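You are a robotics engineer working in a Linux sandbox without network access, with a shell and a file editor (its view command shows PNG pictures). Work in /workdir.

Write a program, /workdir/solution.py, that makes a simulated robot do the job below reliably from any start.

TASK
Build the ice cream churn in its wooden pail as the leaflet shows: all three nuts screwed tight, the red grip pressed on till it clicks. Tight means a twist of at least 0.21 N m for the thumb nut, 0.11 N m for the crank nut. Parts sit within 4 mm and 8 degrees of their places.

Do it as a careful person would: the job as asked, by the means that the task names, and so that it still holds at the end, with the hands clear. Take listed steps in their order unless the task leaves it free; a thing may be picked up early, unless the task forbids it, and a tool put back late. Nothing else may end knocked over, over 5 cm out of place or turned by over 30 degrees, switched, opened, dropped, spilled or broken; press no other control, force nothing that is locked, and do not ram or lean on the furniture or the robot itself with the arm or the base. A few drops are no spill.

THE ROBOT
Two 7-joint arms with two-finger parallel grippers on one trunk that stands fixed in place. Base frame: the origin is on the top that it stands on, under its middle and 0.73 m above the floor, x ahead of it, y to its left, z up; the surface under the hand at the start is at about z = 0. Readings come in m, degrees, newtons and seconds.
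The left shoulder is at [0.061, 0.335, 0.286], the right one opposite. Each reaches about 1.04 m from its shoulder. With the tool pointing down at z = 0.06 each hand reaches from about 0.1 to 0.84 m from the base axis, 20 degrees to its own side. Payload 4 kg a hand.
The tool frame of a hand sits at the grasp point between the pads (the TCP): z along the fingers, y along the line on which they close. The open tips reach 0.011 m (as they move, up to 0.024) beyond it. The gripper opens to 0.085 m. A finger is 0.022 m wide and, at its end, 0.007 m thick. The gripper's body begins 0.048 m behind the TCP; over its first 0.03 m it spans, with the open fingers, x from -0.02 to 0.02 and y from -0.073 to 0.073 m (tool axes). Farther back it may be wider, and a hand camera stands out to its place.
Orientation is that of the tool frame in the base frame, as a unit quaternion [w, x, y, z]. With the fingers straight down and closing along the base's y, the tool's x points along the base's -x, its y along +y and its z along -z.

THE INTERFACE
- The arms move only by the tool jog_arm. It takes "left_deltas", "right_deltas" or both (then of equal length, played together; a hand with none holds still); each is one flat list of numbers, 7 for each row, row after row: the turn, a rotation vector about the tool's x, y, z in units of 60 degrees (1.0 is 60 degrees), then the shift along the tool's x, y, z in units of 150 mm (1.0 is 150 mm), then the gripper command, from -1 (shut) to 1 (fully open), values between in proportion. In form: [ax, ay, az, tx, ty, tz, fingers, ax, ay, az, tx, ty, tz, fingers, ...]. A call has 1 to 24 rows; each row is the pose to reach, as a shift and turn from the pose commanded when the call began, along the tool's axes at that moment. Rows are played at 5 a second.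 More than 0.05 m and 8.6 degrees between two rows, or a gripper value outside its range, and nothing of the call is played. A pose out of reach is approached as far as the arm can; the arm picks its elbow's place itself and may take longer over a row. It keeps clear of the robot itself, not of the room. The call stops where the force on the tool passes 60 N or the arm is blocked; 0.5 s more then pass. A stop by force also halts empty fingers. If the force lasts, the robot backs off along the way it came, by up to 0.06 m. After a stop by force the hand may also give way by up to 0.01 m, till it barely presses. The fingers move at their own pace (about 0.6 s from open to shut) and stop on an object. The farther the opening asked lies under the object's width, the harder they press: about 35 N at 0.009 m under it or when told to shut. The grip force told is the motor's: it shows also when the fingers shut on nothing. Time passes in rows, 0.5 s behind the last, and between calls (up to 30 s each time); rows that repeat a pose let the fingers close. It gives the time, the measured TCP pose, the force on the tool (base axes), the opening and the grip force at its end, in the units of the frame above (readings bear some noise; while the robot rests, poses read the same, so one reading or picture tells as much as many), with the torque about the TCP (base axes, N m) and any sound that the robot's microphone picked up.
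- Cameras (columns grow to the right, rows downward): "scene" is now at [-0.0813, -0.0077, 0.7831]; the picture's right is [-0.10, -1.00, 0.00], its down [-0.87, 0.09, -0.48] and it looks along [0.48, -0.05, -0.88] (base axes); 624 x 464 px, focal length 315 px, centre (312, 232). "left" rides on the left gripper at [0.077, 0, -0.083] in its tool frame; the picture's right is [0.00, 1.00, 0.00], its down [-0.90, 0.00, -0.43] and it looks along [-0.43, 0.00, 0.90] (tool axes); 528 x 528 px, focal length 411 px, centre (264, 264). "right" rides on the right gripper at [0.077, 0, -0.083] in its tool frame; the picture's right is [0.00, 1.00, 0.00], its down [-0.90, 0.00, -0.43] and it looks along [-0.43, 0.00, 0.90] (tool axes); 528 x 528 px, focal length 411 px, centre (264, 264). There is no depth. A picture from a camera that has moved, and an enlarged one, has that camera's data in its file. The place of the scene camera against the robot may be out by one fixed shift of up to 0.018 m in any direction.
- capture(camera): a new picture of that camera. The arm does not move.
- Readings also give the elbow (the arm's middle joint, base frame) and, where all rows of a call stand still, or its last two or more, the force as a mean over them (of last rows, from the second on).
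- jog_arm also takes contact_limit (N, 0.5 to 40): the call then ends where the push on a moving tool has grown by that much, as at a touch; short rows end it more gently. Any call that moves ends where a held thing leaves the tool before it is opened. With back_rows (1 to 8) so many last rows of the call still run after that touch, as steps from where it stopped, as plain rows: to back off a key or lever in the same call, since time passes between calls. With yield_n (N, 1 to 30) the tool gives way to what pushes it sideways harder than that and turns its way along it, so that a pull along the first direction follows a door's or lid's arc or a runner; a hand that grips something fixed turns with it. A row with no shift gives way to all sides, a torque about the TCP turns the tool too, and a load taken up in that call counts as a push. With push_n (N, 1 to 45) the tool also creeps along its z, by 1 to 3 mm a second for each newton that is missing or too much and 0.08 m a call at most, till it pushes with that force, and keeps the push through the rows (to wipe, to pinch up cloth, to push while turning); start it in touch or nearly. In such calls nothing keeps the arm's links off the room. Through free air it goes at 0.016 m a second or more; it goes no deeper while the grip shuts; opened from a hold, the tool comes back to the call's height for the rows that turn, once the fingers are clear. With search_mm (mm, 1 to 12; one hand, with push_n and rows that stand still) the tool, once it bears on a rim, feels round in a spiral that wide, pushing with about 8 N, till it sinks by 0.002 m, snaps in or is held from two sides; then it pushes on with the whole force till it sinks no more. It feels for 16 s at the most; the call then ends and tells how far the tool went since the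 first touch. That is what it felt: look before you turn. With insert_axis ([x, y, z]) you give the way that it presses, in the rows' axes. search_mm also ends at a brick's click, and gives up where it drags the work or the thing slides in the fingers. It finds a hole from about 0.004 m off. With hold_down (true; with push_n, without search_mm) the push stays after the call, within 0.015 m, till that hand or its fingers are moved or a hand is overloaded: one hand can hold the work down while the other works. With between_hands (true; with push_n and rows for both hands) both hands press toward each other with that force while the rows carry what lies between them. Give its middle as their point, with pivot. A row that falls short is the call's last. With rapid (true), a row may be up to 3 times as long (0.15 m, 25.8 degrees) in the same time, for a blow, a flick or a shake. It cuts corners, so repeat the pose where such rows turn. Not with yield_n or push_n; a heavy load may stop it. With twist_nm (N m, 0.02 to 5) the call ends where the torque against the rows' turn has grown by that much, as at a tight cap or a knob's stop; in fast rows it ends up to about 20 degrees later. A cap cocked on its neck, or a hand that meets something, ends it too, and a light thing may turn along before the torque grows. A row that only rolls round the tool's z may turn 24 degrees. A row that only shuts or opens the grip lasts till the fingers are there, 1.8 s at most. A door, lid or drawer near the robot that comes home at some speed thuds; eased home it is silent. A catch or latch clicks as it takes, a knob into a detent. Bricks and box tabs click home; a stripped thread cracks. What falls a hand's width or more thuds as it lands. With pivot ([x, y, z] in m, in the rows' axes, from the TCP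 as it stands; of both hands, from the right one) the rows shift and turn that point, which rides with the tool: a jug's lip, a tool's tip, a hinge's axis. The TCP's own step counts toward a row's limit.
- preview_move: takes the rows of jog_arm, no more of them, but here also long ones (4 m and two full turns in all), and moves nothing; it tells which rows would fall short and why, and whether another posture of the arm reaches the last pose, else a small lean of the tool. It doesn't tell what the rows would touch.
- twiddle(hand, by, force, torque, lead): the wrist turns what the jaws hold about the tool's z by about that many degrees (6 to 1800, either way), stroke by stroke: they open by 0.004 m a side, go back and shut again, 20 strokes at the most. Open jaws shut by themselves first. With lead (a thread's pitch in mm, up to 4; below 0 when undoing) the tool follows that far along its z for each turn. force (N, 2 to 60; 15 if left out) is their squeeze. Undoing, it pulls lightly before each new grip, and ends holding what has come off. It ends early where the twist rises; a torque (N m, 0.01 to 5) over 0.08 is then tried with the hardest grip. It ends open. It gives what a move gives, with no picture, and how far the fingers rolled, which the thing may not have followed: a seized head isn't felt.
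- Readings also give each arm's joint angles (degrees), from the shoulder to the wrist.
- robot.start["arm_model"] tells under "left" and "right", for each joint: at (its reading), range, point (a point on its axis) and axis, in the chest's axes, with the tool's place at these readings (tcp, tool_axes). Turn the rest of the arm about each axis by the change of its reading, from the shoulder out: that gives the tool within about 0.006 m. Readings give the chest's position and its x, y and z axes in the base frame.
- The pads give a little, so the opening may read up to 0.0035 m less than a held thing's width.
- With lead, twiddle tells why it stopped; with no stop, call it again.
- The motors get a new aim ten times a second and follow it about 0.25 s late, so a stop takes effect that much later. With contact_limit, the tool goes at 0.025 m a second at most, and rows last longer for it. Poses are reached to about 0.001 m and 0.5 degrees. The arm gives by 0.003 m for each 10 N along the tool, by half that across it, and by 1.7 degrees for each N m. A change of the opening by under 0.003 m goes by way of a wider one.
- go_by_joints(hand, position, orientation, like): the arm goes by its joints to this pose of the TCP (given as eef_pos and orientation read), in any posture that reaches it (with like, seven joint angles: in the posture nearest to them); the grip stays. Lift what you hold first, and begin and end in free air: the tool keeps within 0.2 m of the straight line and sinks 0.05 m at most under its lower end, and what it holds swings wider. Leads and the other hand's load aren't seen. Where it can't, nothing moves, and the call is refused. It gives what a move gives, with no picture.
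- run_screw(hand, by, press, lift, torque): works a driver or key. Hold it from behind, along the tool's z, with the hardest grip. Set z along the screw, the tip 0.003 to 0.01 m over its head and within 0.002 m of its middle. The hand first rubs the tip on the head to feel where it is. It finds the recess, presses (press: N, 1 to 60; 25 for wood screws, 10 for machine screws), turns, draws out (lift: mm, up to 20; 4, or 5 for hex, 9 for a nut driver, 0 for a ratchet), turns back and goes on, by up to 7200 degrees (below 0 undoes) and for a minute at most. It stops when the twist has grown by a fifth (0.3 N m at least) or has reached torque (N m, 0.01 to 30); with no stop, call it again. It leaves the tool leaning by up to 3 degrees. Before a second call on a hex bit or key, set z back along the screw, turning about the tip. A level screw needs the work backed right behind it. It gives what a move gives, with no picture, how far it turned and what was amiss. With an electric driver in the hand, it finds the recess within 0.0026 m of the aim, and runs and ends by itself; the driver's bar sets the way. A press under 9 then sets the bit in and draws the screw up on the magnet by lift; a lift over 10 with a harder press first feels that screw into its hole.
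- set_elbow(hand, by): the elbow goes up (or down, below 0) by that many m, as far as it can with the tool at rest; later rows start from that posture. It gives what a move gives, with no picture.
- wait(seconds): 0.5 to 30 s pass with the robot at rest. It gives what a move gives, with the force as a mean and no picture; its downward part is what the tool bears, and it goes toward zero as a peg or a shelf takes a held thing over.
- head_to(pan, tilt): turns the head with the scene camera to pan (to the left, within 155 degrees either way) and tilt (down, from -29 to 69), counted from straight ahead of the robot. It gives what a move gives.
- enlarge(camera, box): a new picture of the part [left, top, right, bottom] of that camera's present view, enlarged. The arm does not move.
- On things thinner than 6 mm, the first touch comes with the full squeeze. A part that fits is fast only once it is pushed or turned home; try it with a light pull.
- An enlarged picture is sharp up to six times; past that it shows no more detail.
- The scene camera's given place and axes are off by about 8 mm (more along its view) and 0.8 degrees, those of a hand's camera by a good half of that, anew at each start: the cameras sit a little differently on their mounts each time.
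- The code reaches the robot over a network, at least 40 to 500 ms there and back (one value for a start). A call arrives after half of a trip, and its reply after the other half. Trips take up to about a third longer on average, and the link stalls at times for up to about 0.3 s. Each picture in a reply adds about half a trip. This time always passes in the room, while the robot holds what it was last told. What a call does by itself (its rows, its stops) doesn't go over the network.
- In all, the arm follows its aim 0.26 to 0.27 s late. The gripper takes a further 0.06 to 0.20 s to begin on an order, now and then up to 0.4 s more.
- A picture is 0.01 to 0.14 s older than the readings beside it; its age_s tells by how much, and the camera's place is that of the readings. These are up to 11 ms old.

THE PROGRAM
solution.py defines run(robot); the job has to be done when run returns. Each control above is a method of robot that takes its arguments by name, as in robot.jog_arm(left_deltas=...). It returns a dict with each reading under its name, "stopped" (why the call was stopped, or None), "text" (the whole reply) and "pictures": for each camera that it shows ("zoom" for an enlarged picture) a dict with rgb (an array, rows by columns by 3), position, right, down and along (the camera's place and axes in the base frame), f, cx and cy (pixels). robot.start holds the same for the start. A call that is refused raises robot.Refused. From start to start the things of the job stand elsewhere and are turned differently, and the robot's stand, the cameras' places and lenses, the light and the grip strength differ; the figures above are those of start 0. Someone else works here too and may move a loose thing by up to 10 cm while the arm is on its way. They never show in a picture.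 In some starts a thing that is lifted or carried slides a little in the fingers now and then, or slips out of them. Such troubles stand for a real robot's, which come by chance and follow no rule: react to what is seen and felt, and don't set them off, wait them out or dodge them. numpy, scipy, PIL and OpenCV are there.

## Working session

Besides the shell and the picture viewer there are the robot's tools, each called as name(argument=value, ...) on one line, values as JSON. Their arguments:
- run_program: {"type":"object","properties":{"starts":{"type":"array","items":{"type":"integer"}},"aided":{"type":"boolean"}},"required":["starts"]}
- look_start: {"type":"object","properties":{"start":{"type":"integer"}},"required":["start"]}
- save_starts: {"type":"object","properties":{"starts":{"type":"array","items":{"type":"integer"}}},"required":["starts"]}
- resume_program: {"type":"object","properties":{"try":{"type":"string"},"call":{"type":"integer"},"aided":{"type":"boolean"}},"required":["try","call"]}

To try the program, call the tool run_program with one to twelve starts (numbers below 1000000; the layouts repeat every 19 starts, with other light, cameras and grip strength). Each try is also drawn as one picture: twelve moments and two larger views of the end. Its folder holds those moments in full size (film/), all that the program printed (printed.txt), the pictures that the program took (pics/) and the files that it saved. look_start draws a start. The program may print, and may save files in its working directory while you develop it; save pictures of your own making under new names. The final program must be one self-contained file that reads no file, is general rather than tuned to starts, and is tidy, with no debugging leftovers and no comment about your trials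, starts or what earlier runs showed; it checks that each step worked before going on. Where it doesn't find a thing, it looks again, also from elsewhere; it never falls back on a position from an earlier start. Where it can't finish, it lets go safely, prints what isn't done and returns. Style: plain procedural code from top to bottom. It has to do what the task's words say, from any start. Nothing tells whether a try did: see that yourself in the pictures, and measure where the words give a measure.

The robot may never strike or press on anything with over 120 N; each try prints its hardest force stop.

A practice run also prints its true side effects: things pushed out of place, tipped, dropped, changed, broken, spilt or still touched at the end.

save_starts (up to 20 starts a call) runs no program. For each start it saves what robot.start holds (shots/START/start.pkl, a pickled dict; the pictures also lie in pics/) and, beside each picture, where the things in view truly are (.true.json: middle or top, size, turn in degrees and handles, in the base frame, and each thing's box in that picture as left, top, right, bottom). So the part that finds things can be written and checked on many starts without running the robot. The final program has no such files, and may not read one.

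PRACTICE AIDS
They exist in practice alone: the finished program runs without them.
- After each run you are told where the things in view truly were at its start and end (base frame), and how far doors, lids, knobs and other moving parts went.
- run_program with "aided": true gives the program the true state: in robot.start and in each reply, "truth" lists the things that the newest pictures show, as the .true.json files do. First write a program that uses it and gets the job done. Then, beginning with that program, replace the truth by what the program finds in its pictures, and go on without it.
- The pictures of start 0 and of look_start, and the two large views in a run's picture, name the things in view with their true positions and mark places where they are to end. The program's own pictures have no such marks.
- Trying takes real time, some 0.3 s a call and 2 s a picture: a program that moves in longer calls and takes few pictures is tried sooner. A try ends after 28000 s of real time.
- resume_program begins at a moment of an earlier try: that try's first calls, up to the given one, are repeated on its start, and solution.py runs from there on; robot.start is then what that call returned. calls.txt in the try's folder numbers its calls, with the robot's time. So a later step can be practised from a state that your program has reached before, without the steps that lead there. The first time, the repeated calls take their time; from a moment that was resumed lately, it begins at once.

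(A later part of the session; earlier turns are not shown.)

resume_program(try="035_start71", call=272, aided=true)

```text
start 71: the program ran to its end; ended at 2077 s after 461 calls; force stops 0; side effects: none; picture: runs/038_start71/film.png
truly, at the start (base frame, m): churn pail middle [0.33, 0.0, 0.089], turned -90.0 degrees; freezer pack middle [0.322, 0.254, 0.048], turned -52.0 degrees; freezer pack middle [0.46, -0.012, 0.048], turned -83.0 degrees; freezer pack middle [0.509, -0.073, 0.048], turned -108.0 degrees; freezer pack middle [0.345, 0.155, 0.048], turned 85.0 degrees; freezer pack middle [0.172, 0.09, 0.048], turned 133.0 degrees; freezer pack middle [0.468, -0.156, 0.048], turned 99.0 degrees; scraper slat middle [0.454, 0.32, 0.054], turned 8.0 degrees; scraper slat middle [0.459, 0.28, 0.054], turned 8.0 degrees; churn can middle [0.202, 0.231, 0.054], turned -97.0 degrees; churn dasher middle [0.464, 0.18, 0.093], turned -98.0 degrees; can lid middle [0.372, -0.302, 0.014], turned -104.0 degrees; churn bridge middle [0.147, -0.14, 0.008], turned -69.0 degrees; bearing bush middle [0.335, 0.385, 0.01], turned 21.0 degrees; churn crank middle [0.502, -0.361, 0.023], turned 91.0 degrees; thumb nut middle [0.273, 0.34, 0.009], turned 79.0 degrees
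truly, at the end (base frame, m): churn pail middle [0.33, 0.001, 0.089], turned -90.0 degrees; freezer pack middle [0.265, 0.002, 0.06], turned -90.0 degrees; freezer pack middle [0.362, 0.057, 0.06], turned 148.0 degrees; freezer pack middle [0.297, -0.055, 0.06], turned 150.0 degrees; freezer pack middle [0.395, 0.001, 0.06], turned 91.0 degrees; freezer pack middle [0.298, 0.057, 0.06], turned 30.0 degrees; freezer pack middle [0.363, -0.056, 0.06], turned 29.0 degrees; churn can middle [0.33, 0.001, 0.066], turned -115.0 degrees; can lid middle [0.331, 0.002, 0.126], turned -55.0 degrees; churn bridge middle [0.33, 0.001, 0.158], turned -90.0 degrees; bearing bush middle [0.331, 0.002, 0.163], turned -15.0 degrees; churn crank middle [0.329, 0.033, 0.194], turned 93.0 degrees; thumb nut middle [0.33, 0.102, 0.174], turned 45.0 degrees; thumb nut middle [0.33, -0.1, 0.174], turned -125.0 degrees; crank nut middle [0.331, 0.002, 0.2], turned 170.0 degrees; crank grip middle [0.328, 0.065, 0.202], turned -142.0 degrees
The churn is built.
```

```bash
cd /workdir; ls runs | tail -2; for r in $(ls runs | tail -2); do echo == $r; dev/tl $r 200; grep -h "refused\|DRAG\|mount" runs/$r/log.txt | cut -c1-260; done
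```

```text
037_start86
038_start71
== 037_start86
   after 
[318 1013s] TROUBLE go_by_joints was refused: it found no way there; nothing moved
[325 1028s] hint thumb nut 0.83 [ 526.2 -155.7 59.4] [-141.3 -54.4 146.9]
[331 1051s] close thumb nut v 327 0.52 [ 533.3 -187.9 71.3] [ 39.5 50.4 -147.4]
[341 1073s] hint thumb nut 0.46 [ 515.5 -234.9 61.2] [ -58. 69.3 -133.7]
[347 1099s] close thumb nut v 343 0.59 [ 495.5 -188.9 42.5] [110.8 -37.9 58.3]
[362 1140s] hint thumb nut 0.96 [273.5 397.8 0. ] [0. 0. 0.]
[379 1194s] close thumb nut v 375 0.92 [274.1 398.3 0. ] [0. 0. 0.]
[379 1194s] FOUND thumb nut loose [274.1 398.3 0. ] [0. 0. 0.]
   after 
[391 1269s] TROUBLE the thumb nut had to be dragged
[401 1292s] hint thumb nut 0.99 [286.3 330.9 0. ] [0. 0. 0.]
   after 
[405 1302s] TROUBLE the right hand has no place to look from
[413 1318s] hint thumb nut 0.36 [241.1 -52.9 137.7] [ 65. -68.4 -66.7]
[422 1345s] hint thumb nut 0.41 [ 505.6 -231. 48.6] [49.1 54.1 44.2]
[428 1371s] close thumb nut v 424 0.03 [ 506.8 -232.8 46.8] [23.4 50.2 29.8]
[444 1412s] hint thumb nut 0.99 [286.4 331. 0. ] [0. 0. 0.]
[451 1437s] close thumb nut v 447 0.95 [286.2 331. 0. ] [0. 0. 0.]
[451 1437s] FOUND thumb nut loose [286.2 331. 0. ] [0. 0. 0.]
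[451 1437s] PLAN thumb nut right
[613 1989s] turn dasher v 609 0
[732 2304s] turn crank v 732 -3
[744 2333s] turn crank v 744 9
[756 2353s] turn crank v 756 0
[316 1009s]    refused go_by_joints left [  0. -16.   0.  95.  -0. 101.   0.] [array([ 69.,  62.,  -0.,  40.,   0.,  78., -39.]), array([-18.,   3.,   2.,  68.,  -0., 109.,   1.])] it found no way there; nothing moved
[317 1011s]    refused go_by_joints left [  0. -16.   0.  95.  -0. 101.   0.] [array([ 69.,  62.,  -0.,  40.,   0.,  78., -39.]), array([-14.,  -7.,  -3.,  82.,  -0., 105.,   1.])] it found no way there; nothing moved
[317 1011s]    refused go_by_joints left [ -5. -12.   0.  89.  -0. 103.   0.] [array([ 69.,  62.,  -0.,  40.,   0.,  78., -39.]), array([-14.,  -7.,  -3.,  82.,  -0., 105.,   1.])] it found no way there; nothing moved
[318 1013s]    refused go_by_joints left [ -5. -12.   0.  89.  -0. 103.   0.] [array([ 69.,  62.,  -0.,  40.,   0.,  78., -39.]), array([ -7.,  -9.,   0.,  85.,   0., 104.,  -0.])] it found no way there; nothing moved
[318 1013s] TROUBLE go_by_joints was refused: it found no way there; nothing moved
[373 1176s] mount left [ 6.9   4.38 -1.69] [-0.115  0.468  0.025] 112 0.00026
[373 1176s] mount change left [-0.13 -0.93 -1.1 ] [-0.104  0.014  0.009] 23 0.95
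[379 1194s] DRAG thumb nut right [276.4 385.1  41.8] ypr [-80.  55.   0.] [ 0.0122 -0.0689  0.    ] 0.1
[516 1682s]    < jog_arm {'yield_n': 2, 'twist_nm': 0.1} stopped in row 9 (right hand): the torque grew by the amount asked; the commanded pose is now the measured one
[520 1694s]    < jog_arm {'yield_n': 2, 'twist_nm': 0.27} stopped in row 10 (right hand): the torque grew by the amount asked; the commanded pose is now the measured one
[524 1701s]    < jog_arm {'yield_n': 2, 'twist_nm': 0.27} stopped in row 3 (right hand): the torque grew by the amount asked; the commanded pose is now the measured one
[577 1879s]    < jog_arm {'yield_n': 2, 'twist_nm': 0.1} stopped in row 8 (right hand): the torque grew by the amount asked; the commanded pose is now the measured one
[581 1890s]    < jog_arm {'yield_n': 2, 'twist_nm': 0.27} stopped in row 7 (right hand): the torque grew by the amount asked; the commanded pose is now the measured one
[585 1897s]    < jog_arm {'yield_n': 2, 'twist_nm': 0.27} stopped in row 9 (right hand): the torque grew by the amount asked; the commanded pose is now the measured one
[718 2278s]    < jog_arm {'yield_n': 2, 'twist_nm': 0.08, 'push_n': 11} stopped in row 8 (right hand): the torque grew by the amount asked; the commanded pose is now the measured one
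[723 2290s]    < jog_arm {'yield_n': 2, 'twist_nm': 0.14, 'push_n': 14} stopped in row 3 (right hand): the torque grew by the amount asked; the commanded pose is now the measured one
== 038_start71
[280 783s] hint slat 0.85 [458.1 324.1 45.2] [-174.7 67.1 178.6]
[286 810s] close slat v 282 0.95 [459.1 324. 46.1] [ 5.7 -65.1 -178.9]
[286 810s] FOUND slat loose [459.1 324. 46.1] [ 5.7 -65.1 -178.9]
   after 
[294 849s] TROUBLE the slat had to be dragged
[303 866s] hint slat 0.89 [463.4 335.3 34.5] [ 97.3 -2.2 110.9]
[309 890s] close slat v 305 0.95 [464.1 335.7 35.7] [ -82.3 0.8 -111.2]
[309 890s] FOUND slat loose [464.1 335.7 35.7] [ -82.3 0.8 -111.2]
[309 890s] PLAN slat left 7.7
[324 939s] FOUND slat loose [ 426. -118.9 2.1] [-150. -0. -90.]
[344 996s] FOUND slat loose [457.8 281.3 8. ] [7.6 0. 0. ]
[578 1668s] turn dasher v 574 0
[694 1982s] turn crank v 694 -12
[706 2011s] turn crank v 706 3
[286 810s] DRAG slat right [497.2 323.   68.8] ypr [-120.   40.    0.] [-0.0122  0.0689  0.    ] 0.1
[481 1384s]    < jog_arm {'yield_n': 2, 'twist_nm': 0.1} stopped in row 8 (right hand): the torque grew by the amount asked; the commanded pose is now the measured one
[485 1397s]    < jog_arm {'yield_n': 2, 'twist_nm': 0.27} stopped in row 11 (right hand): the torque grew by the amount asked; the commanded pose is now the measured one
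[489 1404s]    < jog_arm {'yield_n': 2, 'twist_nm': 0.27} stopped in row 4 (right hand): the torque grew by the amount asked; the commanded pose is now the measured one
[542 1586s]    < jog_arm {'yield_n': 2, 'twist_nm': 0.1} stopped in row 8 (right hand): the torque grew by the amount asked; the commanded pose is now the measured one
[546 1597s]    < jog_arm {'yield_n': 2, 'twist_nm': 0.27} stopped in row 5 (right hand): the torque grew by the amount asked; the commanded pose is now the measured one
[550 1604s]    < jog_arm {'yield_n': 2, 'twist_nm': 0.27} stopped in row 4 (right hand): the torque grew by the amount asked; the commanded pose is now the measured one
[680 1957s]    < jog_arm {'yield_n': 2, 'twist_nm': 0.08, 'push_n': 11} stopped in row 8 (right hand): the torque grew by the amount asked; the commanded pose is now the measured one
[685 1968s]    < jog_arm {'yield_n': 2, 'twist_nm': 0.14, 'push_n': 14} stopped in row 3 (right hand): the torque grew by the amount asked; the commanded pose is now the measured one
```

```bash
cd /workdir; ls; wc -l src/*.py; ls runs 2>/dev/null | tail -20
```

```text
dev
pics
runs
shots
solution.py
src
src_bak1
src_bak2
src_bak3
src_bak4
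start0
states
view
    81 src/a_head.py
    64 src/b_parts.py
    99 src/c_geom.py
   139 src/d_fit.py
   237 src/e_robot.py
   206 src/f_move.py
   356 src/g_search.py
   248 src/h_survey.py
   386 src/i_plan.py
   591 src/j_build.py
    18 src/y_debug.py
    97 src/z_run.py
  2522 total
035_start61
035_start62
035_start64
035_start68
035_start71
035_start75
036_start77
036_start78
036_start79
036_start82
036_start84
036_start85
036_start86
036_start88
036_start91
036_start92
036_start93
036_start94
037_start86
038_start71
```

```bash
cd /workdir; cat src/a_head.py src/b_parts.py src/c_geom.py src/d_fit.py
```

```text
"""Builds the ice cream churn in its pail, step by step as the leaflet shows.

Lengths are in metres and angles in degrees. A pose is a 4 x 4 matrix in the base frame.
"""
import collections
import functools
import itertools

import cv2
import numpy as np
from scipy.ndimage import gaussian_filter
from scipy.optimize import least_squares
from scipy.spatial import ConvexHull
from scipy.spatial.transform import Rotation

# ---------------------------------------------------------------- poses

UP = np.array([0.0, 0.0, 1.0])


def pose(position=(0, 0, 0), yaw=0.0, pitch=0.0, roll=0.0):
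    T = np.eye(4)
    T[:3, :3] = Rotation.from_euler("ZYX", [yaw, pitch, roll], degrees=True).as_matrix()
    T[:3, 3] = position
    return T


def twist(x):
    """The pose made of the shift x[:3] and the rotation vector x[3:] (radians)."""
    T = np.eye(4)
    T[:3, :3] = Rotation.from_rotvec(x[3:6]).as_matrix()
    T[:3, 3] = x[:3]
    return T


def inverse(T):
    return np.linalg.inv(T)


def apply(T, points):
    return np.asarray(points, float) @ T[:3, :3].T + T[:3, 3]


def shifted(T, by):
    out = T.copy()
    out[:3, 3] += by
    return out


def raised(T, height):
    return shifted(T, height * UP)


def norm(v):
    return np.linalg.norm(v, axis=-1)


def wrap(angle, period=360.0):
    return (angle + period / 2) % period - period / 2


def bearing(v):
    return float(np.degrees(np.arctan2(v[1], v[0])))


def yaw_of(T):
    return bearing(T[:3, 0])


def tilt_of(T):
    return float(np.degrees(np.arccos(np.clip(T[2, 2], -1, 1))))


def turn_between(A, B):
    return float(np.degrees(Rotation.from_matrix(A[:3, :3].T @ B[:3, :3]).magnitude()))


def apart(A, B):
    return float(norm(A[:3, 3] - B[:3, 3]))


# ---------------------------------------------------------------- the parts
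# Sizes are written in millimetres. A part's frame is at the middle of its foot, z up.
# show names the edges that pictures are expected to have: top, bottom, sides, hole's top, hole's low end.


def box(x, y, length, width, z0, z1, show="tbs"):
    return dict(kind="box", x=x / 1e3, y=y / 1e3, a=length / 2e3, b=width / 2e3, z0=z0 / 1e3, z1=z1 / 1e3, show=show)


def drum(x, y, across, z0, z1, show="tbs", bore=0.0, top=None):
    return dict(kind="drum", x=x / 1e3, y=y / 1e3, r=across / 2e3, top=(top or across) / 2e3, bore=bore / 2e3,
                z0=z0 / 1e3, z1=z1 / 1e3, show=show)


PAIL = [drum(0, 0, 179.5, 0, 92, "th", bore=162), drum(0, 0, 170, 0, 12, ""), drum(0, 0, 107, 12, 26, "thl", bore=100)]
for side in (-1, 1):
    PAIL += [box(101 * side, 0, 23, 37.3, 0, 149.8), drum(101 * side, 0, 7.8, 149.8, 177, "bs"),
             drum(101 * side, 0, 7.8, 177, 178.3, "t", top=5.8)]
DASHER = [drum(0, 0, 14, 8, 154, "ts"), box(0, 0, 11, 7, 154, 170.5, "sb"), drum(0, 0, 5.6, 170.5, 184.5, "s"),
          drum(0, 0, 5.6, 184.5, 186, "t", top=4), box(0, 0, 10, 90, 0, 8.3),
          box(0, 0, 38, 10, 65, 74, "t"), box(0, 0, 38, 10, 0, 16, "")]
for side in (-1, 1):
    DASHER += [box(31.7 * side, 0, 25.8, 14, 64.5, 74.5), box(31.7 * side, 0, 25.8, 14, 0, 16.5, "ts")]
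SHAPES = {
    "pail": PAIL,
    "pack": [box(0, 0, 44.6, 20.6, 0, 90), drum(0, 0, 14, 90, 95)],
    "can": [drum(0, 0, 96.6, 0, 108.3, "tbsh", bore=93), drum(0, 0, 93, 0, 4, "t")],
    "dasher": DASHER,
    "holder": [box(0, 0, 48, 80, 0, 28.3)],
    "slat": [box(0, 0, 19.7, 4.2, 0, 92)],
    "lid": [drum(0, 0, 106, 0, 11), drum(0, 0, 29.7, 11, 27, "tbsh", bore=15.5)],
    "bridge": [box(0, 0, 240, 37.7, 0, 15), drum(0, 0, 21.4, 15, 15, "t"),
               drum(101, 0, 9.4, 15, 15, "t"), drum(-101, 0, 9.4, 15, 15, "t")],
    "thumb nut": [drum(0, 0, 28.9, 5.8, 18.2, "tbsh", bore=9), drum(0, 0, 16, 0, 5.8, "", bore=9)],
    "bush": [drum(0, 0, 29.9, 12.7, 19, "tbsh", bore=15), drum(0, 0, 18, 0, 12.7, "bs", bore=15)],
    "crank": [box(0, 0, 27.8, 25.7, 0, 15.5), box(43.6, 0, 59.4, 17.5, 0, 9), box(0, 0, 12, 8, 15.5, 15.5, "t"),
              drum(62, 0, 7.9, 9, 45, "bs"), drum(62, 0, 7.9, 45, 46, "t", top=5.5)],
    "crank nut": [drum(0, 0, 27.4, 5.8, 18.8), drum(0, 0, 26, 18.8, 21.8, "t", top=22),
                  drum(0, 0, 22, 21.8, 24, "", top=11), drum(0, 0, 16, 0, 5.8, "")],
    "grip": [drum(0, 0, 17.3, 0, 24, "bs", top=24), drum(0, 0, 24, 24, 37.3, "ts"),
             drum(0, 0, 24, 37.3, 42.7, "ts", top=20), drum(0, 0, 20, 42.7, 45.8, "", top=10)],
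    "rack": [box(0, 0, 192, 48.5, 0, 33)] + [box(x, 0, 3, 10, 33, 101, "s") for x in range(-80, 81, 32)],
    "mould": [drum(0, 0, 23, 0, 50, "bs", top=36), drum(0, 0, 42, 50, 53, "t"), drum(0, 0, 38, 53, 76, "tsh", bore=32)],
}


def reach_of_tips(gap):
    """How far the fingertips lie beyond the TCP at this opening."""
    return 0.024 - 0.0572 * (0.9945 - np.sqrt(1 - (gap / 0.1144 - 0.1045) ** 2))


def hand_solids(gap):
    """The gripper and wrist in the tool frame; the pads come first."""
    g, t = gap * 500, reach_of_tips(gap) * 1000
    solids = [box(0, side * (g + 3.5), 22, 7, t - 38, t) for side in (-1, 1)]
    for side in (-1, 1):
        elbow = 48 - 0.35 * g
        solids += [box(0, side * (g + 11), 22, 8, t - 40, t - 6), box(0, side * (g + 19.5), 36, 33, t - 58, t - 39),
                   box(0, side * (g + 3 + elbow / 2), 38, elbow, -50, t - 58)]
    return solids + [box(0, 0, 40, 128 + 0.6 * g, -104, -48), drum(0, 0, 78, -260, -103),
                     box(-45, 0, 23, 40, -121, -85), box(82, 0, 37, 27, -121, -86), box(50, 0, 30, 12, -128, -104),
                     box(55, 0, 50, 96, -173, -145)]


# ---------------------------------------------------------------- solids: edges, hiding, distance


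def edges_of(solids, eye, spacing):
    """Points on the creases and outlines of the solids as seen from eye, with their directions."""
    points, tangents = [np.zeros((0, 3))], [np.zeros((0, 3))]

    def line(a, b):
        a, b = np.array(a, float), np.array(b, float)
        n = int(norm(b - a) / spacing) + 1
        points.append(a + np.outer(0.08 + 0.84 * (np.arange(n) + 0.5) / n, b - a))
        tangents.append(np.tile((b - a) / norm(b - a), (n, 1)))

    def circle(x, y, r, z):
        a = np.linspace(0, 2 * np.pi, 4 * max(4, int(1.6 * r / spacing)), endpoint=False)
        points.append(np.c_[x + r * np.cos(a), y + r * np.sin(a), z + 0 * a])
        tangents.append(np.c_[-np.sin(a), np.cos(a), 0 * a])

    for s in solids:
        x, y, z0, z1, show = s["x"], s["y"], s["z0"], s["z1"], s["show"]
        if s["kind"] == "box":
            corners = [(x + i * s["a"], y + j * s["b"]) for i, j in ((1, 1), (-1, 1), (-1, -1), (1, -1))]
            for p, q in zip(corners, corners[1:] + corners[:1]):
                for letter, a, b in (("t", (*p, z1), (*q, z1)), ("b", (*p, z0), (*q, z0)), ("s", (*p, z0), (*p, z1))):
                    if letter in show:
                        line(a, b)
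            continue
        for letter, r, z in (("t", s["top"], z1), ("b", s["r"], z0), ("h", s["bore"], z1), ("l", s["bore"], z0)):
            if letter in show:
                circle(x, y, r, z)
        away = np.hypot(eye[0] - x, eye[1] - y)
        r_eye = s["r"] + (s["top"] - s["r"]) * (eye[2] - z0) / max(z1 - z0, 1e-9)
        if "s" in show and away > abs(r_eye):
            for side in (-1, 1):
                a = np.arctan2(eye[1] - y, eye[0] - x) + side * np.arccos(r_eye / away)
                line((x + s["r"] * np.cos(a), y + s["r"] * np.sin(a), z0),
                     (x + s["top"] * np.cos(a), y + s["top"] * np.sin(a), z1))
    return np.vstack(points), np.vstack(tangents)


def corners_of(s):
    """Points whose hull is the solid."""
    if s["kind"] == "box":
        return np.array([(s["x"] + i * s["a"], s["y"] + j * s["b"], z)
                         for i in (-1, 1) for j in (-1, 1) for z in (s["z0"], s["z1"])])
    return np.array([(s["x"] + r * np.cos(a), s["y"] + r * np.sin(a), z)
                     for a in np.arange(20) * np.pi / 10 for r, z in ((s["r"], s["z0"]), (s["top"], s["z1"]))])


def hidden_by(solids, points, eye, grow=-0.0002):
    """Which of the points have one of the solids between them and the eye."""
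    ray = eye - points
    ray = np.where(np.abs(ray) < 1e-9, 1e-9, ray)
    hidden = np.zeros(len(points), bool)

    def slab(axis, low, high):
        a, b = (low - grow - points[:, axis]) / ray[:, axis], (high + grow - points[:, axis]) / ray[:, axis]
        return np.minimum(a, b), np.maximum(a, b)

    def column(x, y, r):
        px, py = points[:, 0] - x, points[:, 1] - y
        a = ray[:, 0] ** 2 + ray[:, 1] ** 2
        b = (px * ray[:, 0] + py * ray[:, 1]) / a
        root = np.sqrt(np.maximum(b * b - (px * px + py * py - r * r) / a, 0))
        return -b - root, -b + root

    for s in solids:
        if s["z1"] == s["z0"]:
            continue
        if s["kind"] == "box":
            spans = [slab(0, s["x"] - s["a"], s["x"] + s["a"]), slab(1, s["y"] - s["b"], s["y"] + s["b"])]
        else:
            spans = [column(s["x"], s["y"], min(s["r"], s["top"]) + grow)]
        spans.append(slab(2, s["z0"], s["z1"]))
        enter = np.maximum(np.max([span[0] for span in spans], axis=0), 0)
        leave = np.minimum(np.min([span[1] for span in spans], axis=0), 1)
        through = leave > enter + 1e-7
        if s.get("bore"):
            a, b = column(s["x"], s["y"], s["bore"] - grow)
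            through &= (enter < a) | (leave > b)
        hidden |= through
    return hidden


def distance_to(solids, points):
    """How far each point is from the nearest solid; below zero inside one."""
    best = np.full(len(points), np.inf)
    for s in solids:
        dx, dy = np.abs(points[:, 0] - s["x"]), np.abs(points[:, 1] - s["y"])
        dz = np.maximum(s["z0"] - points[:, 2], points[:, 2] - s["z1"])
        if s["kind"] == "box":
            d = np.array([dx - s["a"], dy - s["b"], dz])
        else:
            r = np.hypot(dx, dy)
            d = np.array([np.maximum(r - max(s["r"], s["top"]), s["bore"] - r if s["bore"] else -1.0), dz])
        best = np.minimum(best, np.sqrt((np.maximum(d, 0) ** 2).sum(0)) + np.minimum(d.max(0), 0))
    return best


# ---------------------------------------------------------------- fitting a shape to the edges in pictures

CLEAR_EDGE = 0.02


def project(view, points):
    """Pixel places and depths of points; a pixel's middle is at a whole number."""
    p = (np.asarray(points, float) - view["pose"][:3, 3]) @ view["pose"][:3, :3]
    depth = np.maximum(p[..., 2], 1e-3)
    return p[..., :2] / depth[..., None] * view["f"] + view["centre"], p[..., 2]


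def rays_of(view, pixels):
    p = (np.asarray(pixels, float) - view["centre"]) / view["f"]
    return np.concatenate([p, np.ones(p.shape[:-1] + (1,))], axis=-1) @ view["pose"][:3, :3].T


def on_level(view, pixels, height):
    """Where the rays through the pixels meet a level plane."""
    eye, ray = view["pose"][:3, 3], rays_of(view, pixels)
    return eye + ray * ((height - eye[2]) / np.minimum(ray[..., 2:], -1e-3))


def in_frame(view, pixels, border=2):
    h, w = view["rgb"].shape[:2]
    return (pixels >= border).all(-1) & (pixels[..., 0] < w - 1 - border) & (pixels[..., 1] < h - 1 - border)


def sample(image, pixels):
    flat = np.ascontiguousarray(pixels, np.float32).reshape(-1, 2)
    padded = np.pad(flat, ((0, 1024 - len(flat) % 1024), (0, 0))).reshape(-1, 1024, 2)
    out = cv2.remap(image, padded, None, cv2.INTER_LINEAR, borderMode=cv2.BORDER_REPLICATE)
    return out.reshape((-1,) + image.shape[2:])[:len(flat)].reshape(pixels.shape[:-1] + image.shape[2:])


def smooth(view, blur):
    """The picture with its dark tones lifted, blurred by about that many pixels."""
    blur = float(min((0.7, 1.2, 2.0, 3.5, 6.0), key=lambda b: abs(np.log(b / blur))))
    if blur not in view["cache"]:
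        view["cache"][blur] = cv2.GaussianBlur(np.sqrt(view["rgb"].astype(np.float32) / 255 + 0.02), (0, 0), blur)
    return view["cache"][blur], blur


def unhidden(view, points, blockers):
    """Which points are in the picture and behind neither the fingers nor one of the blockers."""
    pixels, depth = project(view, points)
    keep = in_frame(view, pixels) & (depth > 0.02)
    for solids, T in list(blockers) + view["fingers"]:
        if keep.any():
            back = inverse(T)
            keep[keep] = ~hidden_by(solids, apply(back, points[keep]), apply(back, view["pose"][:3, 3]), 0.0005)
    return keep


def visible_edges(view, solids, T, blockers, spacing, along=None):
    """Edge points in the shape's own frame that this view can see, and their directions; with along, only that way."""
    eye = apply(inverse(T), view["pose"][:3, 3])
    points, tangents = edges_of(solids, eye, spacing)
    keep = ~hidden_by(solids, points, eye) & unhidden(view, apply(T, points), blockers)
    if along is not None:
        keep &= np.abs(tangents @ T[:3, :3].T @ along) > 0.6
    return points[keep], tangents[keep]


def edge_normals(view, T, points, tangents):
    pixels, depth = project(view, apply(T, points))
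    along = project(view, apply(T, points + 1e-4 * tangents))[0] - pixels
    along /= np.maximum(norm(along), 1e-9)[:, None]
    return pixels, np.c_[-along[:, 1], along[:, 0]], depth / view["f"]


def find_edges(view, pixels, normals, reach):
    """The nearest clear edge across each point, within reach pixels: its offset and its strength."""
    image, blur = smooth(view, max(reach / 6, 0.4 * view["zoom"], 0.7))
    step = max(0.5, reach / 12)
    count = int(np.ceil(reach / step)) + 1
    offsets = np.arange(-count - 1, count + 2) * step
    across = pixels[:, None] + offsets[None, :, None] * normals[:, None]
    along = np.c_[normals[:, 1], -normals[:, 0]][:, None] * 1.5 * blur
    profile = sum(sample(image, across + k * along) for k in (-1, 0, 1)) / 3
    slope = norm(profile[:, 2:] - profile[:, :-2]) / (2 * step) * (blur + 0.5)
    inner, offsets = slope[:, 1:-1], offsets[2:-2]
    peaks = np.where((inner >= slope[:, :-2]) & (inner > slope[:, 2:]), inner, 0)
    best = np.argmax(np.sqrt(peaks) * np.exp(-(offsets / reach) ** 2), axis=1)
    rows = np.arange(len(pixels))
    a, b, c = slope[rows, best], slope[rows, best + 1], slope[rows, best + 2]
    return offsets[best] + step * np.clip(0.5 * (a - c) / np.minimum(a - 2 * b + c, -1e-9), -1, 1), peaks[rows, best]


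def edge_misses(view, T, points, tangents, reach):
    """For each edge point: how far off the picture's edge is, the spread allowed, its weight, and the way across."""
    pixels, normals, size = edge_normals(view, T, points, tangents)
    span = max(reach / np.median(size), 1.5)
    offset, strength = find_edges(view, pixels, normals, span)
    across = np.c_[normals, -(normals * (pixels - view["centre"])).sum(1) / view["f"]] @ view["pose"][:3, :3].T
    return np.c_[offset * size, 0.4 * span * size, np.minimum(strength / CLEAR_EDGE, 1) ** 2], across


def slopes_in(frame, places, across):
    """How the places move across their edges for a shift along and a turn about each axis of the frame."""
    local = across @ frame[:3, :3]
    return np.c_[local, np.cross(apply(inverse(frame), places), local)]


def robust_step(slopes, misses, spread, moved):
    """The change that best removes the misses, paying no heed to stray edges; and the share that it suits."""
    miss, scale, weight = misses.T
    change = np.zeros(len(spread))
    for k in range(8):
        w = weight / scale ** 2 / (1 + ((miss - slopes @ change) / scale / (3 if k < 2 else 1)) ** 2) ** 2 / 4
        change = np.linalg.solve(slopes.T @ (slopes * w[:, None]) + np.diag(spread ** -2.0),
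                                 slopes.T @ (w * miss) - moved / spread ** 2)
    return change, float(np.mean(np.sqrt(weight) * (np.abs(miss - slopes @ change) < 2 * scale)))


def fit(views, solids, T, free, reaches, blockers=(), spacing=0.002, frame=None, along=None):
    """Moves the shape till its edges lie on those in the pictures.

    free gives the expected error of T along and about the axes of frame, or the shape's own (0 where it is known).
    Returns the pose and the share of the visible edge points that an edge in the picture bears out.
    """
    axes = np.flatnonzero(free)
    frame = T if frame is None else frame
    offset, moved, support = inverse(frame) @ T, np.zeros(6), 0.0
    for reach in reaches:
        seen = [(view, *visible_edges(view, solids, T, blockers, spacing, along)) for view in views]
        seen = [entry for entry in seen if len(entry[1]) >= 6]
        if not seen:
            return T, 0.0
        for _ in range(2):
            found = [edge_misses(view, T, points, tangents, reach) for view, points, tangents in seen]
            misses, across = (np.vstack(column) for column in zip(*found))
            slopes = slopes_in(frame @ twist(moved), apply(T, np.vstack([points for _, points, _ in seen])), across)
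            change, support = robust_step(slopes[:, axes], misses, np.array(free, float)[axes], moved[axes])
            moved[axes] += change
            T = frame @ twist(moved) @ offset
    return T, support
```

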